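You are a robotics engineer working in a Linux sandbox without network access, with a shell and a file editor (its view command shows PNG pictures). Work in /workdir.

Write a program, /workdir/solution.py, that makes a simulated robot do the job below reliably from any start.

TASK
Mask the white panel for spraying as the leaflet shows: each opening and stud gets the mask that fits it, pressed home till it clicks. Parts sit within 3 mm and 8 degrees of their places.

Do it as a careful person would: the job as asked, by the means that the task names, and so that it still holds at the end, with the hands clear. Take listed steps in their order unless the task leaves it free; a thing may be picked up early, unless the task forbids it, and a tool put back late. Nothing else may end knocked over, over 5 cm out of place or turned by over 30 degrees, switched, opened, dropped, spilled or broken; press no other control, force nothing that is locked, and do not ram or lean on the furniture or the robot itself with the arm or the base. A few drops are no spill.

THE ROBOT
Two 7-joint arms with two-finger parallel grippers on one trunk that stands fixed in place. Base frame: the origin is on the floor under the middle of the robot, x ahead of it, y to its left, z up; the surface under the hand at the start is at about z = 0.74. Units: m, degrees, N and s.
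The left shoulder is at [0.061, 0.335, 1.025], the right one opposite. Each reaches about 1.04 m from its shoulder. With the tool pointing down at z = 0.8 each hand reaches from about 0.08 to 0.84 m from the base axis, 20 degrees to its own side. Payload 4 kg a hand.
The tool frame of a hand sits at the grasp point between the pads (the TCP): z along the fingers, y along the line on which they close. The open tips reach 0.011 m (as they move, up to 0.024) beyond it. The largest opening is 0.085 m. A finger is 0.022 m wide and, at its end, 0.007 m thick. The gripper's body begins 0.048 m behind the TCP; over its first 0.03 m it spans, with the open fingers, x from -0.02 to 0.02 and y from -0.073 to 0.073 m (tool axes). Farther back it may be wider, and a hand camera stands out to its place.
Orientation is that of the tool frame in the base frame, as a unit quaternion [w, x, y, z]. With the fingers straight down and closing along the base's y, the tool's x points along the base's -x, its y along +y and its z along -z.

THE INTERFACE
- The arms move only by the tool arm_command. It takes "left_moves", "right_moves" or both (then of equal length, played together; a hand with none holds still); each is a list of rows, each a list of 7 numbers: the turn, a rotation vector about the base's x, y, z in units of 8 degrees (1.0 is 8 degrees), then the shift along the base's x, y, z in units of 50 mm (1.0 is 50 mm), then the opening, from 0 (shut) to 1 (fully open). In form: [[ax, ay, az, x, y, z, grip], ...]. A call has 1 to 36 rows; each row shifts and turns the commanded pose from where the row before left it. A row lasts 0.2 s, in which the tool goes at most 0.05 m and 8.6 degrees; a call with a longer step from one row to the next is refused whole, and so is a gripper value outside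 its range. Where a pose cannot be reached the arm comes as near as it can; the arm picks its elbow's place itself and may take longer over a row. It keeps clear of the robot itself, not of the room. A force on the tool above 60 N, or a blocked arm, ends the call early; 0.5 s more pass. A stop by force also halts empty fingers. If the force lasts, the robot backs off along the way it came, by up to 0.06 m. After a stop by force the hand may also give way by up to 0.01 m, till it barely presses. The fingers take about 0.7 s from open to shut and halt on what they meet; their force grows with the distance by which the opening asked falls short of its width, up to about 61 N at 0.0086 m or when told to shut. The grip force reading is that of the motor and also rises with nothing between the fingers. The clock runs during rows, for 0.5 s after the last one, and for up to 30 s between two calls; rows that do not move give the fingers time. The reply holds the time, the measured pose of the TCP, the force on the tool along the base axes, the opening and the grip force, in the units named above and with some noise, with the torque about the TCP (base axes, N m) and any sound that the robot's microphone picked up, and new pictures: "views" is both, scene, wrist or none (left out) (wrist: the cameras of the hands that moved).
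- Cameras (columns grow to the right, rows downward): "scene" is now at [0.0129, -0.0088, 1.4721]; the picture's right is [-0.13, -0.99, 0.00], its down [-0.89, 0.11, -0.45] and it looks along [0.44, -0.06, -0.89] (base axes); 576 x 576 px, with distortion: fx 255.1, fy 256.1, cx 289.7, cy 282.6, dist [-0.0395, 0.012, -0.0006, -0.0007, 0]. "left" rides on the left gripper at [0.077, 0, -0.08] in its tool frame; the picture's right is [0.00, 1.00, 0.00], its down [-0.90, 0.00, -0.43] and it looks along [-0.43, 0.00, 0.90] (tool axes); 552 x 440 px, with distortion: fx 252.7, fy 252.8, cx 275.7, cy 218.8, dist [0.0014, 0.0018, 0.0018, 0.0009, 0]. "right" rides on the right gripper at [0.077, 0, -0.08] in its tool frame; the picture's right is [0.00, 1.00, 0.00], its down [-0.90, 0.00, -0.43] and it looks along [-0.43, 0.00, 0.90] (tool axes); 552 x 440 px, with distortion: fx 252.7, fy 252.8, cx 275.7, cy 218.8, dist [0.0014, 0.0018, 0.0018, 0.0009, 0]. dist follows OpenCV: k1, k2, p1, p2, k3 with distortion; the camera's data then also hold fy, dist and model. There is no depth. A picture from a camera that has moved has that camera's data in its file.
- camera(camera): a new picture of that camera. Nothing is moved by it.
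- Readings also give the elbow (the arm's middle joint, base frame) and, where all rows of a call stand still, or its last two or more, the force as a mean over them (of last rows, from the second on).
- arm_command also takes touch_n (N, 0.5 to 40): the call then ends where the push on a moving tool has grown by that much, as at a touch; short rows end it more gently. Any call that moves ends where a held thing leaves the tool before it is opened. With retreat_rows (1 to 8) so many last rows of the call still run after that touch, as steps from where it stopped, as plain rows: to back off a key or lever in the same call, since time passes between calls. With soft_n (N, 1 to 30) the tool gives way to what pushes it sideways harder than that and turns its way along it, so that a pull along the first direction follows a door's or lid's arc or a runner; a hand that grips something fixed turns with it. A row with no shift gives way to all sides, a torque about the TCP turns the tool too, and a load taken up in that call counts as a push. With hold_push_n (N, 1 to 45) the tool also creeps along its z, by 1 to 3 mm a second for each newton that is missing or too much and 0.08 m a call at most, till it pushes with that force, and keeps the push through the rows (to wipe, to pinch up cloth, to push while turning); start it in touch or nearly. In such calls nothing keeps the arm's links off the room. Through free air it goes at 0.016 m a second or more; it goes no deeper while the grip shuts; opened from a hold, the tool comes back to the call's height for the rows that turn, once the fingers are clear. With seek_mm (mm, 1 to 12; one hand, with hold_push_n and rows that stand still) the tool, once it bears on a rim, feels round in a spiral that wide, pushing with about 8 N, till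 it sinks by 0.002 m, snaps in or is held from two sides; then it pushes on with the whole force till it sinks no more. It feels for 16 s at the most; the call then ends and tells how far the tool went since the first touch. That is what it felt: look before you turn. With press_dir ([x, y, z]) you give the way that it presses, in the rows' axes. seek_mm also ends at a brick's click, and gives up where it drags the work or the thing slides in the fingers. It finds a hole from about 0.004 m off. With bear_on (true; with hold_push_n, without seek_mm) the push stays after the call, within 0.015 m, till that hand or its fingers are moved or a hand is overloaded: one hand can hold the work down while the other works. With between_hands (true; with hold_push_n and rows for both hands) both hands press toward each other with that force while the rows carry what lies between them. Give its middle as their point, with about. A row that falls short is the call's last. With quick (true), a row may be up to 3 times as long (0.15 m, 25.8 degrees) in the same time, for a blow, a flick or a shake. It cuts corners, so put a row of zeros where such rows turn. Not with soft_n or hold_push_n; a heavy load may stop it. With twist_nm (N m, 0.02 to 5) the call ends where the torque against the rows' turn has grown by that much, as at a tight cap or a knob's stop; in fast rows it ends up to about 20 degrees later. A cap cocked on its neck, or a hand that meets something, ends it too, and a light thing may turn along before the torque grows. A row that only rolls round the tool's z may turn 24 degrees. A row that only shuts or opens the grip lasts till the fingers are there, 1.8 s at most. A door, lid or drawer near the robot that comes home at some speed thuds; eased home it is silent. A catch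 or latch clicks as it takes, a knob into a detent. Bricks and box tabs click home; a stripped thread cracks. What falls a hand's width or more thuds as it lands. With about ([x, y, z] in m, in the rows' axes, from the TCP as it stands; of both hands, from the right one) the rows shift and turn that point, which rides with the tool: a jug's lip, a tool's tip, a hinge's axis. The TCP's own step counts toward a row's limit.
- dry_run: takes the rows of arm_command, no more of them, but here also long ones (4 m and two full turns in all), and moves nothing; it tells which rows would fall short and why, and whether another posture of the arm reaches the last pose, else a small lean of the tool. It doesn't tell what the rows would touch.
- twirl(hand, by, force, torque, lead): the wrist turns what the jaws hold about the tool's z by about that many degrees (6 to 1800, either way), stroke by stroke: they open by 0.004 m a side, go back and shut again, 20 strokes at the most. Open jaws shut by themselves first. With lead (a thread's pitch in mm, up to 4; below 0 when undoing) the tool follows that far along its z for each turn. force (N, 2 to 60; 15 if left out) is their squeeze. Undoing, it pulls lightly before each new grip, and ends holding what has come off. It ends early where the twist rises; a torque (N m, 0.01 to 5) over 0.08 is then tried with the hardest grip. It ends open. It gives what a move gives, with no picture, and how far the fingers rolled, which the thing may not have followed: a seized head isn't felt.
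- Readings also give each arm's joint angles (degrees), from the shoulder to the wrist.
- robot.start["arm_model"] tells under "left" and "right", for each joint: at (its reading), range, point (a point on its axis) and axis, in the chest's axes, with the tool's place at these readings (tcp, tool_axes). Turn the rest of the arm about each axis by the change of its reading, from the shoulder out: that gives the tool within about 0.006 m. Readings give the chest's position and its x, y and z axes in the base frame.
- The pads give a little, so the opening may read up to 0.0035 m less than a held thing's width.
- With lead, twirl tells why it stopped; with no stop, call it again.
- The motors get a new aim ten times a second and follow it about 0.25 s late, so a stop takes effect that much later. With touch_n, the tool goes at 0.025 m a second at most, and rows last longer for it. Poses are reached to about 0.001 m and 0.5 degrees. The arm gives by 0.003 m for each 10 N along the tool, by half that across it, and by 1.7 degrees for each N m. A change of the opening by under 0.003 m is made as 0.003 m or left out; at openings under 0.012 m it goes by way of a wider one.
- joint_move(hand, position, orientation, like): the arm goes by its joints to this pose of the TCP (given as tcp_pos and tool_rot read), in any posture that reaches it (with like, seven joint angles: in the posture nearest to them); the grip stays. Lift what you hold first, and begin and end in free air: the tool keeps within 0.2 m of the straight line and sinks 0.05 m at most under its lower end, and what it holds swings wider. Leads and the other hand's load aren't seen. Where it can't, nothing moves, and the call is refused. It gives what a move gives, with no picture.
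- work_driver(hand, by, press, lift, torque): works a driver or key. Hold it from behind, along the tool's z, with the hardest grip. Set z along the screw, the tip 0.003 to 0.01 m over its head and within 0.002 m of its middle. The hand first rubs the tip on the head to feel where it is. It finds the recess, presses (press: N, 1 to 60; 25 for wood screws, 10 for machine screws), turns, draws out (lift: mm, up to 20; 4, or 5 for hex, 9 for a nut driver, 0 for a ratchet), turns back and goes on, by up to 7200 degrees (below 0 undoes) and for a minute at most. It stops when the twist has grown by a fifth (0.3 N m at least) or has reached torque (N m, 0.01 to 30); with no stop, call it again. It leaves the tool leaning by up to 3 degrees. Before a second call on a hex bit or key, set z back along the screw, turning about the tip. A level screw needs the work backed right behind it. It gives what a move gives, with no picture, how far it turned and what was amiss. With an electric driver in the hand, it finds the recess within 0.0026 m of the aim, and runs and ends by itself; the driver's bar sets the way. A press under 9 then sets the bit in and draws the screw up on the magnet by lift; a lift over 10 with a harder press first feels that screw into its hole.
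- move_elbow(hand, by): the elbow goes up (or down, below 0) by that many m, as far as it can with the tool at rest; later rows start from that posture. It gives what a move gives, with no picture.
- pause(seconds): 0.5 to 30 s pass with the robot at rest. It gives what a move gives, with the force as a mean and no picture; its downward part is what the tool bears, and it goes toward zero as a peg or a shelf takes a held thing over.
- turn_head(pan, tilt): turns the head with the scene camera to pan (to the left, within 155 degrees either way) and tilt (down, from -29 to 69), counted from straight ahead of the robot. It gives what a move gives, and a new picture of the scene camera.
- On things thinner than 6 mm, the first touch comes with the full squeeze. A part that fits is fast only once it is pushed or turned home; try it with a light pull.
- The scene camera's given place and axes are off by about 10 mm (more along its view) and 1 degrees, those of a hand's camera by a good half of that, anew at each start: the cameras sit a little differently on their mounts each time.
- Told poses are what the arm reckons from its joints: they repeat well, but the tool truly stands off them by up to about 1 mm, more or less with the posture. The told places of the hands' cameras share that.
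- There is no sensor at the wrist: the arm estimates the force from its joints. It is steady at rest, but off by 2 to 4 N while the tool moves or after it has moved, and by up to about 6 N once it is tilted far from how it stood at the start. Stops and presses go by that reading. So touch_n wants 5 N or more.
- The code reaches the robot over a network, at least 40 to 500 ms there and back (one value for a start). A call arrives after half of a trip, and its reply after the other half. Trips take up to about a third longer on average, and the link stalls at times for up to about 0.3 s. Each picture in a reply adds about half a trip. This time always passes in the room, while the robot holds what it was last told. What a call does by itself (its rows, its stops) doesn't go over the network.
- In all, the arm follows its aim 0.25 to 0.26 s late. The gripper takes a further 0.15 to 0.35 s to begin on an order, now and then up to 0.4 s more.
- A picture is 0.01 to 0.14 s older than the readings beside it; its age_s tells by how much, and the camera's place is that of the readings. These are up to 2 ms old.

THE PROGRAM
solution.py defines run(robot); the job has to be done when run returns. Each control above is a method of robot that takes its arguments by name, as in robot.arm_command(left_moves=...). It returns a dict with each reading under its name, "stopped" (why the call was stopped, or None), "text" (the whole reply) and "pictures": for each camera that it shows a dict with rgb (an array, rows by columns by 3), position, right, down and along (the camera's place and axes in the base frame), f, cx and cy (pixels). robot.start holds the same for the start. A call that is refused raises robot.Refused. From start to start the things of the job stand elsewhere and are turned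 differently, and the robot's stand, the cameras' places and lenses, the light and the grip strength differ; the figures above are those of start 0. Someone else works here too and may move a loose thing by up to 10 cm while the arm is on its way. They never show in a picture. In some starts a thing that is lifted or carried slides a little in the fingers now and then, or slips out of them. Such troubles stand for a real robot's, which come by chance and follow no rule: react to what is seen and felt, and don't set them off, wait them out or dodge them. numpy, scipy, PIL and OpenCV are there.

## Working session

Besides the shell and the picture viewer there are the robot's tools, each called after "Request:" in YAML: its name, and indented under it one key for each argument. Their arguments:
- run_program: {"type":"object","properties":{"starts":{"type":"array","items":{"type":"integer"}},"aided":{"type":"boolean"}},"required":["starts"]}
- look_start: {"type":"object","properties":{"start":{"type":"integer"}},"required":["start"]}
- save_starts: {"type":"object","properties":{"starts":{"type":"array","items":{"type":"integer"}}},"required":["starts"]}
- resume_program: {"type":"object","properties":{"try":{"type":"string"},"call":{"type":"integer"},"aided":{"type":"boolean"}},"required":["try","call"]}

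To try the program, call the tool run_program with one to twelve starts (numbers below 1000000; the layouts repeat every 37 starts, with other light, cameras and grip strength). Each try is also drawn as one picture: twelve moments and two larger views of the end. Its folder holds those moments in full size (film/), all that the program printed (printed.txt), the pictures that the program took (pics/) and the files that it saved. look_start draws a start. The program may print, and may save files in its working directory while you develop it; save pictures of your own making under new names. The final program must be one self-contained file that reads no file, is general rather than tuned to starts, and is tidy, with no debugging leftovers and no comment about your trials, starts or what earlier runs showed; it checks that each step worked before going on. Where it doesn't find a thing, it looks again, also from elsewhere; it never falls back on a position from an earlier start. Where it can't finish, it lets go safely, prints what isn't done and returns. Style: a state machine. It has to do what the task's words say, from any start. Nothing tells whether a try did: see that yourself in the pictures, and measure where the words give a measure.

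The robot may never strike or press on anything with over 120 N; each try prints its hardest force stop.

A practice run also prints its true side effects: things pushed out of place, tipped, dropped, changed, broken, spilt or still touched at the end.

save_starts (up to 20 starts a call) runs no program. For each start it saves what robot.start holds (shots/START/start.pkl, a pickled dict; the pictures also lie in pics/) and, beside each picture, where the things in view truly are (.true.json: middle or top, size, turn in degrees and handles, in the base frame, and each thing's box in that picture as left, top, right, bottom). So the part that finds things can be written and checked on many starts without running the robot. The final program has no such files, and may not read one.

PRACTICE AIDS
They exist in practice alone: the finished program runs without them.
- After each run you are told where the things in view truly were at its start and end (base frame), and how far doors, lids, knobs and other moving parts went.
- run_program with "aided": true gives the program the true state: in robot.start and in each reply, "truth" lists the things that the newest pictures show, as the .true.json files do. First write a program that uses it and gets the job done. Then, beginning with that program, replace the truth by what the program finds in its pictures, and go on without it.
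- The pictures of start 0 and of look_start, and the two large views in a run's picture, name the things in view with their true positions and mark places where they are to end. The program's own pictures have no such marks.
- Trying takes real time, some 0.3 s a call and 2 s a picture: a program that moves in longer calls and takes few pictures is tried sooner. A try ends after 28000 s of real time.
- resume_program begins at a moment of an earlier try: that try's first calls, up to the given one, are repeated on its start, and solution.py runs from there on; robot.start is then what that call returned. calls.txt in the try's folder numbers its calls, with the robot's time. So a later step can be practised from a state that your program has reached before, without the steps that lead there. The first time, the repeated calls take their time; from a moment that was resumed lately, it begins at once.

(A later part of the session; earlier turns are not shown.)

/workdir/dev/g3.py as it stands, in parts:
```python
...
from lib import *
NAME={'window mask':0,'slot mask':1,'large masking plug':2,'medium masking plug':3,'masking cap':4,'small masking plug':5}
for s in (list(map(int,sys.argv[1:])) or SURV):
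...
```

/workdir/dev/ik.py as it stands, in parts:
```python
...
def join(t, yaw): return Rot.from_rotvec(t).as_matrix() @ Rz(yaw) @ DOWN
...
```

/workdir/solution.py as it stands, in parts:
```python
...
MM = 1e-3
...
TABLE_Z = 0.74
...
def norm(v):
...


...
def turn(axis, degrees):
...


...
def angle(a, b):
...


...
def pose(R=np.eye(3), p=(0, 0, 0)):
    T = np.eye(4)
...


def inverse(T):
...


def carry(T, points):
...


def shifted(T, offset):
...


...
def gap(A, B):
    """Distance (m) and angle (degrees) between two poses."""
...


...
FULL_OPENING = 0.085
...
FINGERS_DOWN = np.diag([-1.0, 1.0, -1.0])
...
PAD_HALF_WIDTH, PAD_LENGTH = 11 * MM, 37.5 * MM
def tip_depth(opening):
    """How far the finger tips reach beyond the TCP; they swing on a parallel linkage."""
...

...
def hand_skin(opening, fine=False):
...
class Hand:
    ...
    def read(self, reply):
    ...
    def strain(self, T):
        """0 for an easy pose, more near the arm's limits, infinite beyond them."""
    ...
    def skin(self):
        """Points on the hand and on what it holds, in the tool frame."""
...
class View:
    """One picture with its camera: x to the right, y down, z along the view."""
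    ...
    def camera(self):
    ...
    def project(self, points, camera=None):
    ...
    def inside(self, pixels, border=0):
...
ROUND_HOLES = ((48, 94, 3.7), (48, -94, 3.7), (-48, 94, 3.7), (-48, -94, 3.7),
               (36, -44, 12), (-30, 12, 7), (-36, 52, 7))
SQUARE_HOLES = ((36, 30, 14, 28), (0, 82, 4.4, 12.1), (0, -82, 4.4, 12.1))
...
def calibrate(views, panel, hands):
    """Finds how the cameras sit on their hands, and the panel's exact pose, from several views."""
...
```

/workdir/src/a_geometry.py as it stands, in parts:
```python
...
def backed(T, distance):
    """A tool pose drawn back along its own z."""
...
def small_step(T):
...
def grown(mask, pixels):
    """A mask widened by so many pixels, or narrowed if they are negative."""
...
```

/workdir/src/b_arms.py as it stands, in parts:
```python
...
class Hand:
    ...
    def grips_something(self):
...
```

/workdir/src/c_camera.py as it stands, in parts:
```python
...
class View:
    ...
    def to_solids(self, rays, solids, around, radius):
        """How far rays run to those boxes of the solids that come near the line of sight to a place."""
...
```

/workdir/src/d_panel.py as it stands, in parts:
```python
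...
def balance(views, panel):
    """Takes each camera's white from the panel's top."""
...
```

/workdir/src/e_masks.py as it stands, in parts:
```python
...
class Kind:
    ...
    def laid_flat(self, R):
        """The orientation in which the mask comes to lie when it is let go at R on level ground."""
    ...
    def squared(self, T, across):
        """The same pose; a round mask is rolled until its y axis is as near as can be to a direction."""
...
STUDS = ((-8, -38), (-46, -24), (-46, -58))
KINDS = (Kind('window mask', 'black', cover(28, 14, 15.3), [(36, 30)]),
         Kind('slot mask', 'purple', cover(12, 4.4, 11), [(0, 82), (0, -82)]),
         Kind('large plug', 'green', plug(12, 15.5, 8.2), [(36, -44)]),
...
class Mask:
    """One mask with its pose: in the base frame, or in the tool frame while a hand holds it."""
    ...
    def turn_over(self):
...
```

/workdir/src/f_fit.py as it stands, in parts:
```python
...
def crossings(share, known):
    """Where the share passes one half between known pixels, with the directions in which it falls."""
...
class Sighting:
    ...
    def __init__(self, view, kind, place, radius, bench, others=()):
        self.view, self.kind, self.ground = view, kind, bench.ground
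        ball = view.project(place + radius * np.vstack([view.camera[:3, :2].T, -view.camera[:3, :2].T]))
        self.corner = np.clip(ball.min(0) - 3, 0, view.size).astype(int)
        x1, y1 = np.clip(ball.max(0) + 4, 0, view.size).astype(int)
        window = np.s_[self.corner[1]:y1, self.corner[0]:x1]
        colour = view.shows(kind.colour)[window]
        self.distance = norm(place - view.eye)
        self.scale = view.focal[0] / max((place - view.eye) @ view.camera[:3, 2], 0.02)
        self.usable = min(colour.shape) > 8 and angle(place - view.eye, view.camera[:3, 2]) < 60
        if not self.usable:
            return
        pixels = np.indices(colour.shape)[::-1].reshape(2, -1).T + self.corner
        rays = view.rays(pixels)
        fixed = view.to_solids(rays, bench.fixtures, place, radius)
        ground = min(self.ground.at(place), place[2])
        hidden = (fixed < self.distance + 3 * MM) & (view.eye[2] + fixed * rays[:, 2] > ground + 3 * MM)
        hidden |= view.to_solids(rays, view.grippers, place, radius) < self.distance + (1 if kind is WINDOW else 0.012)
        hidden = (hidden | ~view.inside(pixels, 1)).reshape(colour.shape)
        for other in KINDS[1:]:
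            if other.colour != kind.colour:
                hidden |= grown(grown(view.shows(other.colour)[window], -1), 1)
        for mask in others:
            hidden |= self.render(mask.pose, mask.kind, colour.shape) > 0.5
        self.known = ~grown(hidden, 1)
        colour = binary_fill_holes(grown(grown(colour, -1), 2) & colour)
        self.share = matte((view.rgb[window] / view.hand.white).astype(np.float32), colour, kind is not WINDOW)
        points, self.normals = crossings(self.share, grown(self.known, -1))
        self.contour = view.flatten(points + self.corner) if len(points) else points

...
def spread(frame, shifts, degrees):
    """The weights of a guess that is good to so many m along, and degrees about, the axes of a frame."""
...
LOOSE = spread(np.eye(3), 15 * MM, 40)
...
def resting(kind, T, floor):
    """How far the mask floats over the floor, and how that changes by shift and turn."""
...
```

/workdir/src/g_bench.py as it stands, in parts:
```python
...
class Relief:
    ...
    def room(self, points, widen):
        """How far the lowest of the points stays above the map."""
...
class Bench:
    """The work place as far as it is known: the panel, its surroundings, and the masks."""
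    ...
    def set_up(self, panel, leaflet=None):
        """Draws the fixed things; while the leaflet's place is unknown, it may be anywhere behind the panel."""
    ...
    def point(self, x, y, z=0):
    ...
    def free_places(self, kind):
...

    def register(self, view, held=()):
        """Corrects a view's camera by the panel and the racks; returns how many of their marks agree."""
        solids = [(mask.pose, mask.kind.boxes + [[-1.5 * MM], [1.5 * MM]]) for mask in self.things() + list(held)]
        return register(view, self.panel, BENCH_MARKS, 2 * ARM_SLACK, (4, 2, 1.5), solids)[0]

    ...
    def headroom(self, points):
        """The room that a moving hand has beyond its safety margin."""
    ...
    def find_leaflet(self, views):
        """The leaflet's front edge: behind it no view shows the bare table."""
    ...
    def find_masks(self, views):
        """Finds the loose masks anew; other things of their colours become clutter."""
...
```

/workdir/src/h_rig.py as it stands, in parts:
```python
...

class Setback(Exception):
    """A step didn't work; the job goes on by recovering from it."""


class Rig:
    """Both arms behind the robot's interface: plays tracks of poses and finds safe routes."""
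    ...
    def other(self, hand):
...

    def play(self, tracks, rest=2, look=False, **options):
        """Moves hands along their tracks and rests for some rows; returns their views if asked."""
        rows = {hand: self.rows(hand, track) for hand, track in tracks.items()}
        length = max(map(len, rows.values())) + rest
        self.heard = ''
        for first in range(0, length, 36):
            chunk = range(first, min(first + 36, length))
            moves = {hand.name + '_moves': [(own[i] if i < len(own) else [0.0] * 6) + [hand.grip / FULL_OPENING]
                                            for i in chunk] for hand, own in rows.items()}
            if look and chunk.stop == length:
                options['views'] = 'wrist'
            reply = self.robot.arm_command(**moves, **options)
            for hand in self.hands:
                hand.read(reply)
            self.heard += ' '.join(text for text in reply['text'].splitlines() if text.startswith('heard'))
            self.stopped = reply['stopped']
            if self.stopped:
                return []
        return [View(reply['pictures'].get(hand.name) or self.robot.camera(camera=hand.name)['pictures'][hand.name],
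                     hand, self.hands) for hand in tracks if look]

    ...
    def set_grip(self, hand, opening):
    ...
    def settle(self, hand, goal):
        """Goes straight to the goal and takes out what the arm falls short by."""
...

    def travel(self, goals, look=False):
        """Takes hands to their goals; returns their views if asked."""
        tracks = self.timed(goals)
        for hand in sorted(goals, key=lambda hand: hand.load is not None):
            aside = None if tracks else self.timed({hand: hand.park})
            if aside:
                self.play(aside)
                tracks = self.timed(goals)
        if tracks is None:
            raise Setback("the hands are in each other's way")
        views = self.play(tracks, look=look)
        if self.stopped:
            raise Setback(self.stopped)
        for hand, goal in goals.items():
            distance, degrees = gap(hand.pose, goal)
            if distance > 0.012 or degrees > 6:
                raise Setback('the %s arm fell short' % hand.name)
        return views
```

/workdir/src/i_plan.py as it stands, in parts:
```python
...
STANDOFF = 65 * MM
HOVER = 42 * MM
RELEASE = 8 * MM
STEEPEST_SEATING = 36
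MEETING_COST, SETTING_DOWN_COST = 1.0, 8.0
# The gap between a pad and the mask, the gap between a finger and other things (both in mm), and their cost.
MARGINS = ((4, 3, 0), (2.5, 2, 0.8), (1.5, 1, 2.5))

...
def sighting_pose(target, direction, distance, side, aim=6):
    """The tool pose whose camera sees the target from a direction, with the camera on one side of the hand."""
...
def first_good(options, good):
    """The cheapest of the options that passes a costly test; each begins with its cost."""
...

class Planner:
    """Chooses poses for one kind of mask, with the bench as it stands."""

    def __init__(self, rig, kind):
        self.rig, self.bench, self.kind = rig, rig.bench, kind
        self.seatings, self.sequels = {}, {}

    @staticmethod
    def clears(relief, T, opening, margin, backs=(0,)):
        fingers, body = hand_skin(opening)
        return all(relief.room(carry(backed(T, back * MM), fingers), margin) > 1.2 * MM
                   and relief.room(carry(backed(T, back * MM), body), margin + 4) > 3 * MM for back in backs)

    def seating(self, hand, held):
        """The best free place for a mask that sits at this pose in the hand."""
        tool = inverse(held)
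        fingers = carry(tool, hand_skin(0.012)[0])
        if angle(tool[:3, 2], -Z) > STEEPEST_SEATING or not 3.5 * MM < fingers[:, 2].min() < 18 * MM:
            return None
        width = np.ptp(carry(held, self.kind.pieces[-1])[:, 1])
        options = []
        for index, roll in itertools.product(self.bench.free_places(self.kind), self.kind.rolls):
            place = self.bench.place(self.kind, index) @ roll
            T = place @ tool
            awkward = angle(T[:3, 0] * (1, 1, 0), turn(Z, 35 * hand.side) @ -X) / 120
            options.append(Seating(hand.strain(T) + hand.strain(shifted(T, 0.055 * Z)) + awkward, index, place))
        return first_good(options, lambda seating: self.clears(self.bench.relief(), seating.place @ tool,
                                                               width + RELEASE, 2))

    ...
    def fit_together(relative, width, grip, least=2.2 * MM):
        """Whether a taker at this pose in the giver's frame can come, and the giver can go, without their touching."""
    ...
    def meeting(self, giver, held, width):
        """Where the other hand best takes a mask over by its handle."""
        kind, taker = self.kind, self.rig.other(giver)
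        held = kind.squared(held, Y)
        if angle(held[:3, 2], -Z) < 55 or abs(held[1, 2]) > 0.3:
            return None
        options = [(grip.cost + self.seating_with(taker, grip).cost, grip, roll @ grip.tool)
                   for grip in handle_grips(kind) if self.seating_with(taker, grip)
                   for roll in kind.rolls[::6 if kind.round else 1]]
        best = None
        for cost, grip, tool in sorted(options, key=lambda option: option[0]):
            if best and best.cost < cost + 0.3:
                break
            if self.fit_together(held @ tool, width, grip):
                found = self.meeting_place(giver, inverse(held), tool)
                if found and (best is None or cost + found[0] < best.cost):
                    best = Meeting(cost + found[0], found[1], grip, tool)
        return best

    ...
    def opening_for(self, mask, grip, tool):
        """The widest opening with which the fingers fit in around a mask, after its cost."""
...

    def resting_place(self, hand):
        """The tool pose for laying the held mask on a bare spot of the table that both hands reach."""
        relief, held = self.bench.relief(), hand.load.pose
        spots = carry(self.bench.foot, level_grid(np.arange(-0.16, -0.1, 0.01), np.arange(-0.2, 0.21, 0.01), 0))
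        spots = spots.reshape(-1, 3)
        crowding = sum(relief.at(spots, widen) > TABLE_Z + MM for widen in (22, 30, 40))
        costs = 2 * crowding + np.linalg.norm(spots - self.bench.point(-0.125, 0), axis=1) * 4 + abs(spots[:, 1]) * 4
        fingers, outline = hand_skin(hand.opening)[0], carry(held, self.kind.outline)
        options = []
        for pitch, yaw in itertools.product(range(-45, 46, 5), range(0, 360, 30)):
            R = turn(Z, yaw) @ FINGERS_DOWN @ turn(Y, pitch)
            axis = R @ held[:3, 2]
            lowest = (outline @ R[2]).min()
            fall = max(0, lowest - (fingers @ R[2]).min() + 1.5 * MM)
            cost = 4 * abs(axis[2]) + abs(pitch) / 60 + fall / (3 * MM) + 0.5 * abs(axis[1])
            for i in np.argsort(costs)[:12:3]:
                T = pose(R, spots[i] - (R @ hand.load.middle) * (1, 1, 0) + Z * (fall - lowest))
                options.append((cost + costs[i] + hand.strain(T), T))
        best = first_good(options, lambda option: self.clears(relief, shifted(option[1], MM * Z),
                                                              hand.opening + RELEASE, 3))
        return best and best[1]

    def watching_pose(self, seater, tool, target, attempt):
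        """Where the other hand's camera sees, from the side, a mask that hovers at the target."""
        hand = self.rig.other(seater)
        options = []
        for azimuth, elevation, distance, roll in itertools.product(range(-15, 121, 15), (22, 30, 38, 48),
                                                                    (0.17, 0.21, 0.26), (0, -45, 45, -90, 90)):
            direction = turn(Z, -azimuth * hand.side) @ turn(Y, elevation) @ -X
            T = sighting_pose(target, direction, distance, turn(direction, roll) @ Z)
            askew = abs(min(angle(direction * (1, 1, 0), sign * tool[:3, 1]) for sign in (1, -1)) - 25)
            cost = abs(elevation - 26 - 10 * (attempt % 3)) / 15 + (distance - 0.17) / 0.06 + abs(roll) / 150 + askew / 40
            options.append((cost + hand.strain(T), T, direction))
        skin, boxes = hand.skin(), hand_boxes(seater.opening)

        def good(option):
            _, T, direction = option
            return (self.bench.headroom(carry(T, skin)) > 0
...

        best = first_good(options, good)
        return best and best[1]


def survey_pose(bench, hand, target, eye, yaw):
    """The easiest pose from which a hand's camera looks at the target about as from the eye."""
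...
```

```bash
cd /workdir && python3 - <<'EOF'
def sub(path, old, new, count=1):
    s=open(path).read()
    assert old in s, (path, old)
    open(path,'w').write(s.replace(old,new,count))
p='src/h_rig.py'
s=open(p).read()
a=s.index('    def play('); b=s.index('    @staticmethod\n    def rows')
s=s[:a]+'''    def look(self, hand):
        return View(self.robot.camera(camera=hand.name)['pictures'][hand.name], hand, self.hands)

    def play(self, tracks, **options):
        """Moves hands along their tracks and lets them come to rest."""
        rows = {hand: self.rows(hand, track) for hand, track in tracks.items()}
        length = max(map(len, rows.values())) + 2
        self.heard, self.stopped = '', None
        for first in range(0, length, 36):
            moves = {hand.name + '_moves': [(own[i] if i < len(own) else [0.0] * 6) + [hand.grip / FULL_OPENING]
                                            for i in range(first, min(first + 36, length))]
                     for hand, own in rows.items()}
            reply = self.robot.arm_command(**moves, **options)
            for hand in self.hands:
                hand.read(reply)
            self.heard += ' '.join(text for text in reply['text'].splitlines() if text.startswith('heard'))
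            self.stopped = reply['stopped']
            if self.stopped:
                return

'''+s[b:]
s=s.replace('''    def travel(self, goals, look=False):
        """Takes hands to their goals; returns their views if asked."""''','''    def travel(self, goals):
        """Takes hands to their goals."""''').replace("        views = self.play(tracks, look=look)\n","        self.play(tracks)\n").replace("        return views\n","")
s=s.replace('''    @staticmethod
    def apart(''','''    def feel_in(self, hand, goal):
        """Slides the open fingers round something; backs out again if they meet anything on the way."""
        self.settle(hand, backed(goal, 35 * MM))
        if not self.glide(hand, goal, 5 * MM, touch_n=7):
            if gap(hand.pose, goal)[0] > 2.5 * MM:
                self.glide(hand, backed(hand.pose, 40 * MM))
                raise Setback('the fingers met something on their way in')
            self.glide(hand, backed(hand.pose, 4 * MM))

    def let_go(self, hand, way_out):
        self.set_grip(hand, hand.opening + RELEASE + MM)
        hand.load = None
        self.glide(hand, shifted(hand.pose, way_out))

    def press_down(self, hand, home, rim):
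        """Presses in short steps towards a tool pose until a click, then eases off.

        While the tool is more than rim above that pose, it presses only lightly.
        Returns whether it clicked, and how far above the pose the tool came to a halt.
        """
        idle, first, sent, clicked = hand.force, hand.pose[:3, 3], np.zeros(3), False
        for _ in range(40):
            push, short = hand.force - idle, hand.pose[2, 3] - home[2, 3]
            if clicked or short < -6 * MM or push[2] > (11 if short > rim else HARDEST_PUSH):
                break
            step = push * 0.15 * MM if push[2] > 6 else (home - hand.pose)[:3, 3]
            step[2] = -2.5 * MM
            sent += step
            moved = self.glide(hand, pose(home[:3, :3], hand.pose[:3, 3] + step))
            clicked = 'snap' in self.heard or 'click' in self.heard
            if not moved:
                return clicked, short
        self.glide(hand, shifted(hand.pose, 0.9 * (hand.pose[:3, 3] - first - sent)))
        return clicked, short

    @staticmethod
    def apart(''')
s=s.replace('''class Setback(''','''RELEASE = 8 * MM
HARDEST_PUSH = 50


class Setback(''')
open(p,'w').write(s)
sub('src/i_plan.py',"RELEASE = 8 * MM\n","")
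sub('src/i_plan.py',"        held = kind.squared(held, Y)\n","")
sub('src/f_fit.py','''        hidden = (hidden | ~view.inside(pixels, 1))''','''        if kind is WINDOW:
            hidden |= np.isfinite(view.to_solids(rays, bench.dark_holes(), place, radius))
        hidden = (hidden | ~view.inside(pixels, 1))''')
sub('src/g_bench.py','''    def register(self, view''','''    def dark_holes(self):
        holes = [(x, y, r, r) for x, y, r in ROUND_HOLES] + list(SQUARE_HOLES[len(self.seated) > 0:])
        return [(self.panel, np.array([[(x - a, y - b, -1), (x + a, y + b, 0)] for x, y, a, b in holes]) * MM)]

    def register(self, view''')
EOF
cat > src/j_job.py <<'EOF'


# ---------------------------------------------------------------- the job

# Looks at the bench: the target (x, y) and the eye (x, y, z) from the panel's foot, and the hand's yaw.
# They are given for the left hand and mirrored for the right one.
OVERVIEW = ((-0.05, 0.17), (-0.21, 0.17, 0.39), 5)
OVER_PANEL = ((0.024, -0.013), (-0.07, 0.04, 0.21), 45)
ROUND_TRIP = (((-0.1, 0.17), (-0.14, 0.2, 0.31), 10), ((0.14, 0.27), (0, 0.27, 0.36), 20),
              ((0.02, 0.18), (0.03, 0.28, 0.31), 90), ((-0.04, 0.15), (0.03, 0.2, 0.31), 160), OVER_PANEL)
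CLOSER_LOOKS = (((-0.1, 0.38), (-0.15, 0.33, 0.26), 30), ((0.17, 0.37), (0.07, 0.36, 0.28), 60),
                ((0.09, 0.07), (0.08, 0.17, 0.25), 90), ((0.09, 0.03), (0.04, 0.06, 0.25), 30),
                ((-0.13, 0.05), (-0.17, 0.09, 0.22), 20))
PATIENCE = 14


class State(Enum):
    LOCATE = auto()
    SURVEY = auto()
    CHOOSE = auto()
    PICK = auto()
    DISPATCH = auto()
    HAND_OVER = auto()
    SEAT = auto()
    PRESS = auto()
    SET_DOWN = auto()
    RECOVER = auto()
    INSPECT = auto()
    GIVE_UP = auto()
    FINISH = auto()
    DONE = auto()


class Job:
    """The state machine. Each state is a method that returns the next state."""

    def __init__(self, robot):
        self.bench = Bench()
        self.rig = Rig(robot, self.bench)
        self.troubles = (Setback, robot.Refused, np.linalg.LinAlgError)
        self.planner = self.chosen = self.unpressed = None
        self.only_to_move = self.calibrated = False
        self.failures, self.detours, self.tries_in_hand = [], 0, 0

    def run(self):
        state = State.LOCATE
        while state is not State.DONE:
            try:
                state = getattr(self, state.name.lower())()
            except self.troubles as trouble:
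                print('%s: %s' % (state.name.lower().replace('_', ' '), trouble))
                self.detours += 1
                state = {State.GIVE_UP: State.FINISH, State.FINISH: State.DONE}.get(state, State.RECOVER)
            if self.detours > PATIENCE and state not in (State.FINISH, State.DONE):
                state = State.GIVE_UP
        for kind in KINDS:
            if self.bench.free_places(kind):
                print('not done: %d x %s' % (len(self.bench.free_places(kind)), kind.name))

    @property
    def carrier(self):
        return next((hand for hand in self.rig.hands if hand.load is not None), None)

    @property
    def next_kind(self):
        return next((kind for kind in KINDS if self.bench.free_places(kind)), None)

    # -- looking

    def tour(self, stations):
        """Views from the stations by both hands; over the panel they take turns."""
        rig, bench, views = self.rig, self.bench, []
        for (tx, ty), (x, y, z), yaw in stations:
            for lookers in [rig.hands] if y > 0.15 else [[hand] for hand in rig.hands]:
                goals = {hand: hand.park for hand in rig.hands}
                for hand in lookers:
                    hand.grip = FULL_OPENING
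                    eye = bench.point(x, y * hand.side, z) + 0.02 * min(self.detours, 1) * turn(Z, 137 * self.detours) @ X
                    goals[hand] = survey_pose(bench, hand, bench.point(tx, ty * hand.side), eye, yaw)
                rig.travel(goals)
                views += [rig.look(hand) for hand in lookers]
        return views

    def take_stock(self, views):
        for view in views:
            self.bench.register(view)
            view.doubt = 0.8 * MM
        self.bench.set_up(self.bench.panel, self.bench.find_leaflet(views))
        self.bench.find_masks(views)

    def locate(self):
        """Finds the panel, calibrates the cameras on it, and takes stock of the masks."""
        rig, bench = self.rig, self.bench
        x, y = ((0.6, 0.17), (0.7, 0.3), (0.5, 0.3))[self.detours % 3]
        for hand in rig.hands:
            hand.grip = FULL_OPENING
        rig.travel({hand: sighting_pose(np.array([x, y * hand.side, TABLE_Z]), (-0.42, 0, 1), 0.42,
                                        turn(Z, 5 * hand.side) @ -X) for hand in rig.hands})
        views = [rig.look(hand) for hand in rig.hands]
        score, panel = max(map(spot_panel, views), key=lambda found: found[0])
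        if score < 0.55:
            raise Setback('the panel is not in sight')
        bench.set_up(panel)
        views += self.tour(ROUND_TRIP)
        panel, useful = calibrate(views, panel, rig.hands)
        if any(sum(view.hand is hand for view in useful) < 2 for hand in rig.hands):
            raise Setback('too few pictures show the panel')
        balance(useful, panel)
        bench.set_up(panel)
        self.calibrated = True
        self.take_stock(views)
        return State.CHOOSE

    def survey(self):
        """Takes stock anew, with closer looks if the next mask doesn't show."""
        views = self.tour((OVERVIEW,) + ROUND_TRIP)
        self.take_stock(views)
        if not any(mask.kind is self.next_kind for mask in self.bench.loose):
            self.take_stock(views + self.tour(CLOSER_LOOKS))
        return State.CHOOSE

    def measure_load(self, hand, views):
        """Finds how the mask sits between the fingers; returns its pose as the views show it."""
        load, kind = hand.load, hand.load.kind
        guess = Mask(kind, hand.pose @ load.pose)
        sightings = self.bench.sightings(views, kind, guess.middle, kind.radius + 12 * MM)
        weights = spread(hand.pose[:3, :3], (5 * MM, 1.5 * MM, 5 * MM), (1.5, 8, 1.5))
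        best = Mask(kind, guess.pose, 0)
        for pitch, slide in ((0, 0), (0, 6), (20, 0), (-20, 0), (40, 3), (-40, 3)):
            if len(sightings) == len(views) and best.score < 0.8:
                pivot = pose(p=Z * (tip_depth(hand.opening) - 6 * MM))
                start = hand.pose @ pivot @ pose(turn(Y, pitch), Z * slide * MM) @ inverse(pivot) @ load.pose
                best = max(best, align(kind, start, sightings, None, weights), key=lambda mask: mask.score)
        if best.score < 0.6:
            raise Setback("the %s doesn't show between the fingers" % kind.name)
        load.pose = kind.squared(inverse(hand.pose) @ best.pose, Y)
        return Mask(kind, hand.pose @ load.pose, best.score), sightings

    def in_place(self, views, kind, index):
        """Whether the views show a mask sitting at its place."""
        mask, place = self.bench.seated[kind, index], self.bench.place(kind, index)
        sightings = self.bench.sightings(views, kind, mask.middle, kind.radius + 8 * MM, mask)
        if not sightings:
            return False
        seen = align(kind, mask.pose, sightings, None, spread(np.eye(3), (MM, MM, 4 * MM), 2))
        return seen.score > 0.5 and norm(seen.pose[:3, 3] - place[:3, 3]) < 2.5 * MM

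    # -- getting a mask

    def choose(self):
        """Decides which mask comes next and how to take it up."""
        kind, bench = self.next_kind, self.bench
        if kind is None:
            return State.INSPECT
        masks = [mask for mask in bench.loose if mask.kind is kind]
        if not masks:
            raise Setback('no %s in sight' % kind.name)
        for mask, index in itertools.product(masks, bench.free_places(kind)):
            offset = mask.pose[:3, 3] - bench.place(kind, index)[:3, 3]
            if norm(offset[:2]) < 3 * MM and offset[2] < 9 * MM and angle(mask.axis, Z) < 12 and self.detours % 4 < 3:
                self.unpressed = (mask, index)
                return State.PRESS
        neighbours = [other for other in bench.loose if any(0 < norm(other.middle - mask.middle) < 0.06 for mask in masks)]
        self.planner = Planner(self.rig, kind)
        for candidates, self.only_to_move in ((masks, False), (masks, True), (neighbours, True)):
            self.chosen = self.planner.pick(candidates, self.failures, self.only_to_move)
            if self.chosen:
                return State.PICK
        raise Setback('no room for the fingers round the %s' % kind.name)

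    def pick(self):
        """Checks from close by that the mask lies where it did, takes it and lifts it."""
        rig, bench = self.rig, self.bench
        _, hand, mask, grip, tool, opening = self.chosen
        kind, idle = mask.kind, rig.other(hand)
        self.failures.append(self.chosen)
        hand.grip = opening
        rig.travel({hand: backed(tool, STANDOFF), idle: idle.park})
        view = rig.look(hand)
        bench.register(view)
        view.doubt = 0.2 * MM
        sightings = bench.sightings([view], kind, mask.middle, kind.radius + 12 * MM, mask)
        tilt = 0.1 if mask.flat else 3
        seen = align(kind, mask.pose, sightings, bench.floor, spread(np.eye(3), 4 * MM, (tilt, tilt, 15))) if sightings else None
        if seen is None or seen.score < 0.7:
            raise Setback('the %s is not where it was' % kind.name)
        choices = (seen.pose @ inverse(mask.pose) @ tool, shifted(tool, seen.middle - mask.middle))
        shift, degrees = norm(seen.middle - mask.middle), gap(seen.pose, mask.pose)[1]
        mask.pose = seen.pose
        mask.hollow += hollowness(mask, sightings) if kind is CAP else 0
        (tightness, opening), tool = min(((self.planner.opening_for(mask, grip, T), T) for T in choices[:1 + (degrees < 4)]),
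                                         key=lambda option: option[0][0])
        wrong_end = mask.hollow < 0
        if wrong_end:
            mask.turn_over()
        if wrong_end and not self.only_to_move or shift > 6 * MM or np.isinf(tightness + hand.strain(tool)):
            self.failures.pop()
            self.detours += 1
            return State.CHOOSE
        as_told = view.told @ hand.mount_error @ inverse(view.camera)
        hand.grip = opening
        rig.feel_in(hand, as_told @ tool)
        rig.set_grip(hand, 0)
        if not 4 * MM < hand.opening < grip.passage + 3 * MM:
            rig.set_grip(hand, opening)
            raise Setback('the fingers missed the %s' % kind.name)
        bench.loose.remove(mask)
        mask.pose = kind.squared(inverse(hand.pose) @ as_told @ mask.pose, Y)
        hand.load, self.tries_in_hand = mask, 0
        if not rig.glide(hand, shifted(hand.pose, 25 * MM * Z), 8 * MM) or not hand.grips_something():
            raise Setback('the %s slipped as it was lifted' % kind.name)
        self.failures.pop()
        return State.DISPATCH

    def dispatch(self):
        """Sends the held mask to its place, to the other hand, or to a better spot on the table."""
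        hand = self.carrier
        self.tries_in_hand += 1
        if not self.only_to_move and self.tries_in_hand <= 4:
            if self.planner.seating(hand, hand.load.pose):
                return State.SEAT
            if self.planner.meeting(hand, hand.load.pose, hand.opening):
                return State.HAND_OVER
        return State.SET_DOWN

    def hand_over(self):
        """The other hand takes the mask by its handle."""
        rig, giver = self.rig, self.carrier
        taker, mask, kind = rig.other(giver), giver.load, giver.load.kind
        meeting = self.planner.meeting(giver, mask.pose, giver.opening)
        taker.grip = meeting.grip.passage + RELEASE
        rig.travel({giver: meeting.place @ inverse(mask.pose), taker: backed(meeting.place @ meeting.tool, STANDOFF)})
        views = [rig.look(giver), rig.look(taker)]
        views[0].doubt = 0.3 * MM
        seen, sightings = self.measure_load(giver, views)
        mask.hollow += hollowness(seen, sightings) if kind is CAP else 0
        if mask.hollow < 0:
            mask.turn_over()
            return State.DISPATCH
        views[0].doubt, views[1].doubt = 1.5 * MM, 0.2 * MM
        goal = align(kind, seen.pose, sightings, None, spread(np.eye(3), 2 * MM, 0.1), (2, 1, 0.5)).pose @ meeting.tool
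        shift, degrees = gap(backed(goal, STANDOFF), taker.pose)
        if (shift > 0.025 or degrees > 15 or np.isinf(taker.strain(goal))
                or not self.planner.fit_together(mask.pose @ meeting.tool, giver.opening, meeting.grip, 1.2 * MM)):
            return State.DISPATCH
        rig.feel_in(taker, goal)
        rig.set_grip(taker, 0)
        if abs(taker.opening + MM - meeting.grip.width) > 3.5 * MM:
            rig.let_go(taker, -STANDOFF * taker.pose[:3, 2])
            raise Setback('the second hand missed the %s' % kind.name)
        mask.pose = inverse(taker.pose) @ goal @ inverse(meeting.tool)
        mask.pose = kind.squared(mask.pose, Y)
        taker.load, self.tries_in_hand = mask, 0
        rig.let_go(giver, -STANDOFF * giver.pose[:3, 2])
        if not taker.grips_something():
            raise Setback('the %s slipped between the hands' % kind.name)
        return State.DISPATCH

    def set_down(self):
        """Lays the held mask on a bare spot, from where it can be taken up in a better way."""
        rig, hand = self.rig, self.carrier
        mask, idle = hand.load, rig.other(hand)
        self.detours += 1
        tool = resting_place(self.bench, hand)
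        if tool is None:
            raise Setback('no bare spot for the %s' % mask.kind.name)
        rig.travel({hand: shifted(tool, 20 * MM * Z), idle: idle.park})
        rig.glide(hand, tool, 4 * MM, touch_n=6)
        held = hand.pose @ mask.pose
        R = mask.kind.laid_flat(held[:3, :3])
        lying = pose(R, carry(held, mask.kind.middle) - R @ mask.kind.middle)
        rig.let_go(hand, 40 * MM * Z)
        mask.pose, mask.flat = shifted(lying, -Z * resting(mask.kind, lying, self.bench.floor)[0]), True
        self.bench.loose.append(mask)
        return State.CHOOSE

    # -- putting it in

    def seat(self):
        """Lines the mask up over its place by both cameras and presses it home."""
        rig, bench, hand = self.rig, self.bench, self.carrier
        watcher, mask, kind = rig.other(hand), hand.load, hand.load.kind
        _, index, place = self.planner.seating(hand, mask.pose)
        hover = shifted(place, Z * (HOVER - kind.foot))
        watcher.grip = FULL_OPENING
        tool = hover @ inverse(mask.pose)
        watching = self.planner.watching_pose(hand, tool, hover[:3, 3], self.tries_in_hand - 1)
        if watching is None:
            raise Setback('no place from which to watch')
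        rig.travel({hand: tool, watcher: watching})
        views = [rig.look(hand), rig.look(watcher)]
        for view in views:
            view.doubt = (0.3 if bench.register(view, [Mask(kind, hover)]) > 25 else 1.2) * MM
        seen, _ = self.measure_load(hand, views)
        if norm(seen.pose[:3, 3] - hover[:3, 3]) > 6 * MM or angle(seen.axis, Z) > 8:
            return State.DISPATCH
        home = place @ inverse(mask.pose)
        depth = STUD.top if kind is CAP else -kind.foot
        rig.settle(hand, shifted(home, Z * (depth + 18 * MM)))
        rig.settle(hand, shifted(home, Z * (depth + 2.5 * MM)))
        clicked, short = rig.press_down(hand, home, depth - 3 * MM)
        if not hand.grips_something():
            raise Setback('the %s slipped at its place' % kind.name)
        if not clicked and short > depth - 4 * MM:
            rig.glide(hand, shifted(hand.pose, 20 * MM * Z), 8 * MM)
            raise Setback("the %s didn't go in" % kind.name)
        rig.let_go(hand, 45 * MM * Z)
        mask.pose = place
        if not clicked:
            bench.loose.append(mask)
            return State.CHOOSE
        bench.seated[kind, index] = mask
        view = rig.look(watcher)
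        view.local, view.doubt = views[1].local, 0.3 * MM
        if not self.in_place([view], kind, index):
            del bench.seated[kind, index]
            raise Setback("the %s doesn't show at its place" % kind.name)
        self.failures, self.detours = [], 0
        return State.CHOOSE

    def press(self):
        """Presses a mask that stands in its place home with the shut fingers."""
        rig, bench = self.rig, self.bench
        mask, index = self.unpressed
        hand, home = pressing_pose(rig, mask, index)
        idle = rig.other(hand)
        hand.grip = 0
        rig.travel({hand: shifted(home, 30 * MM * Z), idle: idle.park})
        rig.settle(hand, shifted(home, 12 * MM * Z))
        clicked, short = rig.press_down(hand, home, np.inf)
        rig.glide(hand, shifted(hand.pose, 30 * MM * Z))
        if not clicked and abs(short) > 1.5 * MM:
            raise Setback("the %s doesn't go home" % mask.kind.name)
        bench.loose.remove(mask)
        mask.pose = bench.place(mask.kind, index)
        bench.seated[mask.kind, index] = mask
        return State.CHOOSE

    # -- mishaps and the end

    def recover(self):
        """Gets the hands clear, then goes on with what is still held, or looks again."""
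        rig = self.rig
        rig.play({hand: [] for hand in rig.hands})
        for hand in rig.hands:
            if not hand.grips_something():
                hand.load = None
        rig.travel({hand: shifted(hand.pose, Z * max(0, -self.bench.headroom(carry(hand.pose, hand.skin()))))
                    for hand in rig.hands})
        return State.DISPATCH if self.carrier else State.SURVEY if self.calibrated else State.LOCATE

    def inspect(self):
        """Looks the panel over; a mask that isn't at its place is dealt with again."""
        views = self.tour([OVER_PANEL])
        for view in views:
            self.bench.register(view)
            view.doubt = 0.5 * MM
        amiss = [key for key in self.bench.seated if not self.in_place(views, *key)]
        for key in amiss:
            del self.bench.seated[key]
        if amiss:
            raise Setback('not at its place: ' + ', '.join(kind.name for kind, _ in amiss))
        return State.FINISH

    def give_up(self):
        if self.carrier:
            self.set_down()
        return State.FINISH

    def finish(self):
        if self.carrier:
            self.rig.glide(self.carrier, shifted(self.carrier.pose, -0.2 * Z), 5 * MM, touch_n=6)
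            self.rig.let_go(self.carrier, 60 * MM * Z)
        self.rig.travel({hand: hand.park for hand in self.rig.hands})
        return State.DONE


def run(robot):
    Job(robot).run()
EOF
python3 - <<'EOF'
p='/workdir/src/i_plan.py'
s=open(p).read()
a=s.index('    def resting_place'); b=s.index('    def watching_pose')
body=s[a:b]; s=s[:a]+s[b:]
body=''.join(l[4:] if l.startswith('    ') else l for l in body.splitlines(True))
body=body.replace('def resting_place(self, hand)','def resting_place(bench, hand)').replace('self.bench','bench').replace('self.kind','hand.load.kind').replace('self.clears','clears')
a=s.index('    @staticmethod\n    def clears'); b=s.index('    def seating(self')
s=s[:a]+s[b:]
s=s.replace('self.clears(','clears(')
s=s.replace('class Planner:','''def clears(relief, T, opening, margin, backs=(0,)):
    """Whether a hand keeps margin mm from the relief, at T and drawn back from there by so many mm."""
    fingers, body = hand_skin(opening)
    return all(relief.room(carry(backed(T, back * MM), fingers), margin) > 1.2 * MM
               and relief.room(carry(backed(T, back * MM), body), margin + 4) > 3 * MM for back in backs)


class Planner:''')
s+='\n\n'+body.rstrip()+'''


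def pressing_pose(rig, mask, index):
    """A hand, and the pose in which its shut finger tips bear on the top of a mask that is home."""
    top, relief = carry(rig.bench.place(mask.kind, index), Z * mask.kind.top), rig.bench.relief([mask])
    options = []
    for hand, yaw, pitch in itertools.product(rig.hands, range(0, 360, 15), range(-30, 31, 10)):
        R = turn(Z, yaw) @ FINGERS_DOWN @ turn(Y, pitch)
        T = pose(R, top - R @ (np.sign(pitch) * PAD_HALF_WIDTH, 0, tip_depth(0)))
        options.append((hand.strain(T) + hand.strain(shifted(T, 30 * MM * Z)) + (pitch / 15) ** 2, hand, T))
    best = first_good(options, lambda option: clears(relief, shifted(option[2], 2 * MM * Z), 0, 2))
    if best is None:
        raise Setback('the %s is out of reach' % mask.kind.name)
    return best[1:]
'''
open(p,'w').write(s)
EOF
cat > dev/trace.py <<'EOF'


# ================= DEV TRACE =================
import time, pickle
np.set_printoptions(precision=1, suppress=True, linewidth=200)
NAME = {'window mask': 0, 'slot mask': 1, 'large masking plug': 2, 'medium masking plug': 3, 'masking cap': 4, 'small masking plug': 5}
class Dev:
    t = 0; truth = []; n = 0; calls = 0; job = None; pics = 0; state = ''
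def dev_wrap(robot):
    for nm in ('arm_command', 'camera'):
        def mk(f, nm):
            def g(**k):
                r = f(**k); Dev.calls += 1
                Dev.t = r.get('time', Dev.t)
                if r.get('truth'): Dev.truth = r['truth']['things'] if isinstance(r['truth'], dict) else r['truth']
                if r.get('stopped'): print('    stopped:', str(r['stopped'])[:150])
                for l in r['text'].splitlines():
                    if l.startswith('heard') and 'snap' not in l: print('    ', l[:100])
                    elif nm == 'arm_command' and not l.startswith(('left_', 'right_', 'time', 'chest', 'head', 'heard', 'stopped')) and l.strip() and not r.get('stopped'): print('    text:', l[:160])
                return r
            return g
        setattr(Dev, nm, staticmethod(mk(getattr(robot, nm), nm)))
    Dev.start = robot.start; Dev.Refused = robot.Refused
    return Dev
def rel(p): return (carry(inverse(Dev.job.bench.foot), p) / MM).round().astype(int)
def terr(m):
    c = [o for o in Dev.truth if NAME.get(o['name']) == KINDS.index(m.kind)]
    if not c: return ''
    o = min(c, key=lambda o: norm(m.middle - o['centre']))
    return 'terr %s %.0f' % ((m.middle - o['centre']) / MM, angle(m.axis, Z) - o['tilt'])
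def dev_zoom(v, centre, half, s):
    u = np.round(v.project(centre) - half).astype(int)
    im = cv2.warpAffine(v.rgb[..., ::-1].copy(), np.array([[s, 0, (0.5 - u[0]) * s - 0.5], [0, s, (0.5 - u[1]) * s - 0.5]], float), (240, 240), flags=cv2.INTER_CUBIC)
    return im, u
TILES = []
def dev_overlay(m, S, tag):
    for s in S:
        half = max(8, int(s.scale * (m.kind.radius + 0.012))); z = 240 / half / 2
        im, u = dev_zoom(s.view, m.middle, half, z)
        for p in m.kind.pieces:
            uv = (s.view.project(carry(m.pose, p)) - u + 0.5) * z - 0.5
            cv2.polylines(im, [cv2.convexHull(np.round(uv * 8).astype(np.int32))], True, (255, 255, 255), 1, cv2.LINE_AA, 3)
        pts, _ = crossings(s.share, grown(s.known, -1))
        for q in ((pts + s.corner - u + 0.5) * z - 0.5): cv2.circle(im, tuple(np.round(q).astype(int)), 0, (255, 255, 0), -1)
        cv2.putText(im, '%d %s %.2f' % (Dev.calls, tag, m.score), (2, 12), 0, 0.45, (0, 0, 255))
        TILES.append(im)
def dev_flush():
    for k in range(0, len(TILES), 35):
        t = TILES[k:k + 35]; t = t + [np.zeros((240, 240, 3), np.uint8)] * (-len(t) % 7)
        cv2.imwrite('fits%d.png' % (k // 35), np.vstack([np.hstack(t[i:i + 7]) for i in range(0, len(t), 7)]))
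    pickle.dump(RECORDS, open('records.pkl', 'wb'))
RECORDS = []
def dump_view(v): return dict(rgb=v.rgb, told=v.told, focal=v.focal, centre=v.centre, dist=v.dist, tool=v.tool, grippers=v.grippers, hand=v.hand.name, mount=v.hand.mount_error, white=v.hand.white, local=v.local, doubt=v.doubt)
def dump_bench(b): return dict(panel=b.panel, leaflet=b.leaflets[-1], loose=[(KINDS.index(m.kind), m.pose, m.flat) for m in b.loose], seated=[(KINDS.index(k), i, m.pose) for (k, i), m in b.seated.items()], clutter=b.clutter)
_look = Rig.look
def look(self, hand):
    v = _look(self, hand); Dev.views.append(v); return v
Rig.look = look
_align = align
def align(kind, T, sightings, floor=None, weights=LOOSE, reaches=(4, 4, 3, 2, 1.5, 1, 0.7, 0.5, 0.5)):
    m = _align(kind, T, sightings, floor, weights, reaches)
    if Dev.state not in ('locate', 'survey') and len(reaches) == 9:
        g = Mask(kind, T)
        if Dev.state != 'inspect' or m.score < 0.7:
            print('    fit %.2f d %s %.1fdeg %s' % (m.score, (m.middle - g.middle) / MM, angle(m.axis, g.axis), terr(m))); dev_overlay(m, sightings, Dev.state)
    return m
_holl = hollowness
def hollowness(cap, S):
    e = _holl(cap, S)
    if Dev.state not in ('locate', 'survey'): print('    hollow %.2f' % e)
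    return e
_reg = Bench.register
def reg(self, view, held=()):
    n = _reg(self, view, held)
    if Dev.state in ('pick', 'seat'): print('    reg %d %s' % (n, small_step(view.local) / MM))
    return n
Bench.register = reg
_press = Rig.press_down
def press_down(self, hand, home, rim):
    log = []; g = self.glide; f0 = hand.force
    def glide(h, goal, *a, **k):
        r = g(h, goal, *a, **k); f = h.force - f0
        log.append('%.1f:%.0f(%.0f,%.0f)%s' % ((h.pose[2, 3] - home[2, 3]) / MM, f[2], f[0], f[1], '*' if 'snap' in self.heard else '')); return r
    self.glide = glide
    try: r = _press(self, hand, home, rim)
    finally: del self.glide
    print('    press', ' '.join(log), 'lat', (hand.pose - home)[:2, 3] / MM, '%.1fdeg open %.1f' % (gap(hand.pose, home)[1], hand.opening / MM))
    return r
Rig.press_down = press_down
def traced(name):
    f = getattr(Job, name)
    def g(self):
        Dev.state = name; Dev.job = self; Dev.views = []
        c = self.carrier
        rec = dict(state=name, call=Dev.calls, bench=self.bench.panel is not None and dump_bench(self.bench), load=c and (c.name, KINDS.index(c.load.kind), c.load.pose.copy()))
        if name == 'pick':
            p = self.chosen; R = p.grip.tool[:3, :3]; rec['mask'] = (KINDS.index(p.mask.kind), p.mask.pose.copy(), p.mask.flat)
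            print('[%d %.0fs] PICK %s %s tilt %.0f %s cost %.1f lean %.0f pitch %.0f w %.0f gap %.1f%s' % (Dev.calls, Dev.t, p.mask.kind.colour, rel(p.mask.middle), angle(p.mask.axis, Z), p.hand.name, p.cost, angle(p.tool[:3, 2], -Z), angle(R[:, 2], -Z), p.grip.width / MM, (p.opening - p.grip.passage) / 2 / MM, ' MOVE' * self.only_to_move), 'hollow %.2f' % p.mask.hollow if p.mask.kind is CAP else '')
        elif name not in ('choose', 'dispatch'):
            print('[%d %.0fs] %s' % (Dev.calls, Dev.t, name.upper()), '%s open %.1f pitch %.0f' % (c.name, c.opening / MM, angle(c.load.axis, -Z)) if c else '')
        try: r = f(self)
        finally:
            rec['views'] = [dump_view(v) for v in Dev.views]; rec['truth'] = Dev.truth
            if Dev.views: RECORDS.append(rec)
        if name in ('locate', 'survey'): print('    found', ' '.join('%s%.2f' % (m.kind.colour[0], m.score) for m in self.bench.loose), 'panel', self.bench.panel[:2, 3] / MM)
        return r
    setattr(Job, name, g)
for st in State:
    if st is not State.DONE: traced(st.name.lower())
def run(robot):
    t0 = time.time()
    try: Job(dev_wrap(robot)).run()
    finally:
        dev_flush(); print('END calls %d sim %.0f real %.0f seated %d' % (Dev.calls, Dev.t, time.time() - t0, len(Dev.job.bench.seated)))
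EOF
cat > dev/build.sh <<'EOF'
#!/bin/bash
cd /workdir
if [ "$1" = final ]; then cat src/*.py > solution.py; else cat src/*.py dev/trace.py $1 > solution.py; fi
python3 -c "compile(open('solution.py').read(),'s','exec'); exec(open('solution.py').read())" && wc -l solution.py
EOF
chmod +x dev/build.sh; dev/build.sh; python3 -m pyflakes solution.py 2>/dev/null | head
```

```text
2122 solution.py
```

Request:
run_program:
  starts: [2]
  aided: true

```text
start 2: the program ran to its end; ended at 1012 s after 587 calls; force stops 0; side effects: none; picture: runs/010_start2/film.png
truly, at the start (base frame, m): window mask middle [0.397, 0.103, 0.755], turned 58.0 degrees; slot mask middle [0.611, 0.196, 0.748], turned 74.0 degrees; slot mask middle [0.743, 0.172, 0.748], turned -60.0 degrees; large masking plug middle [0.419, -0.273, 0.757], turned -31.0 degrees; medium masking plug middle [0.479, -0.07, 0.749], turned 41.0 degrees; medium masking plug middle [0.404, -0.36, 0.749], turned -127.0 degrees; masking cap middle [0.423, -0.112, 0.746], turned -151.0 degrees; masking cap middle [0.629, -0.392, 0.746], turned -93.0 degrees; masking cap middle [0.562, -0.285, 0.76], turned -21.0 degrees; small masking plug middle [0.684, 0.214, 0.747], turned 6.0 degrees; small masking plug middle [0.45, -0.157, 0.747], turned -63.0 degrees; small masking plug middle [0.503, 0.197, 0.747], turned -42.0 degrees; small masking plug middle [0.483, 0.025, 0.747], turned 126.0 degrees; sample cover middle [0.485, 0.36, 0.755], turned 0.0 degrees; leaflet middle [0.789, -0.145, 0.873], turned -90.0 degrees
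truly, at the end (base frame, m): window mask middle [0.611, -0.07, 0.79], turned -90.0 degrees; slot mask middle [0.575, -0.182, 0.79], turned -90.0 degrees; slot mask middle [0.575, -0.018, 0.79], turned -91.0 degrees; large masking plug middle [0.611, -0.144, 0.79], turned 137.0 degrees; medium masking plug middle [0.545, -0.088, 0.79], turned 31.0 degrees; medium masking plug middle [0.539, -0.048, 0.79], turned 130.0 degrees; masking cap middle [0.41, -0.004, 0.746], turned 88.0 degrees; masking cap middle [0.629, -0.392, 0.746], turned -93.0 degrees; masking cap middle [0.448, -0.059, 0.746], turned -90.0 degrees; small masking plug middle [0.684, 0.214, 0.747], turned 6.0 degrees; small masking plug middle [0.45, -0.157, 0.747], turned -63.0 degrees; small masking plug middle [0.503, 0.197, 0.747], turned -42.0 degrees; small masking plug middle [0.484, 0.024, 0.747], turned 125.0 degrees; sample cover middle [0.485, 0.36, 0.755], turned 0.0 degrees; brown mailer right inner wall middle [0.365, 0.443, 0.741], turned to 0.0 degrees (shut 90.0, open 0.0); brown mailer right wall top middle [0.365, 0.475, 0.741], turned to 0.0 degrees (shut 90.0, open 0.0)
truly, parts that move: brown mailer right inner wall turns from 90 (shut) to 0 (open) degrees: 0 at the start, 0 to 0 on the way, 0 at the end; brown mailer right wall top turns from 90 (shut) to 0 (open) degrees: 0 at the start, 0 to 0 on the way, 0 at the end

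    text: right joints allow a turn about the tool's z of: [190.0, -260.0]
    text: stops so far: 1
    reg 68 [ 0.   1.3 -0.  -3.3  6.3  0.4]
    fit 0.93 d [ 0.9 -4.7 -0. ] 2.7deg terr [-0.5  0.5  0.3] 0
    hollow 0.33
    text: right joints allow a turn about the tool's z of: [190.0, -260.0]
    text: stops so far: 1
    text: right joints allow a turn about the tool's z of: [180.0, -260.0]
    text: stops so far: 1
    text: right joints allow a turn about the tool's z of: [180.0, -260.0]
    text: stops so far: 1
    text: right joints allow a turn about the tool's z of: [190.0, -260.0]
    text: stops so far: 1
    text: right joints allow a turn about the tool's z of: [190.0, -260.0]
    text: stops so far: 1
    text: right joints allow a turn about the tool's z of: [180.0, -260.0]
    text: stops so far: 1
[578 990s] HAND_OVER right open 8.0 pitch 90
    text: left joints allow a turn about the tool's z of: [170.0, -300.0]
    text: right joints allow a turn about the tool's z of: [140.0, -330.0]
    text: stops so far: 1
    fit 0.72 d [4.  0.4 2.6] 2.5deg terr [ 3.1  1.4 -0.3] 3
    fit 0.71 d [ 4.  -3.5  6.8] 2.3deg terr [ 3.1  1.8 -0.3] 3
    fit 0.67 d [ 4.  -1.3  8.3] 7.4deg terr [3.2 2.1 0.9] 13
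    fit 0.69 d [ 4.   3.7 -1.9] 12.5deg terr [ 3.1  0.9 -1.3] -7
    fit 0.47 d [ 3.8 -2.9 10.9] 1.3deg terr [ 2.9  3.4 -3.7] 41
    fit 0.73 d [ 4.1  5.1 -2.8] 5.0deg terr [ 3.2 -0.4 -2.4] -43
    hollow 0.00
[581 994s] SET_DOWN right open 8.4 pitch 45
    text: left joints allow a turn about the tool's z of: [110.0, -310.0]
    text: right joints allow a turn about the tool's z of: [350.0, -60.0]
    text: stops so far: 1
    text: left joints allow a turn about the tool's z of: [110.0, -310.0]
    text: right joints allow a turn about the tool's z of: [350.0, -50.0]
    text: stops so far: 1
    stopped: stopped in row 7 (right hand): the force on the tool changed by as much as was asked; the commanded pose now lies on the row's line, as far along as t
    text: right joints allow a turn about the tool's z of: [350.0, -50.0]
    text: stops so far: 1
    text: right joints allow a turn about the tool's z of: [350.0, -60.0]
    text: stops so far: 1
[586 1008s] GIVE_UP 
[586 1008s] FINISH 
    text: left joints allow a turn about the tool's z of: [110.0, -310.0]
    text: right joints allow a turn about the tool's z of: [320.0, -110.0]
    text: stops so far: 1
not done: 3 x cap
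not done: 4 x small plug
END calls 587 sim 1012 real 929 seated 6
```

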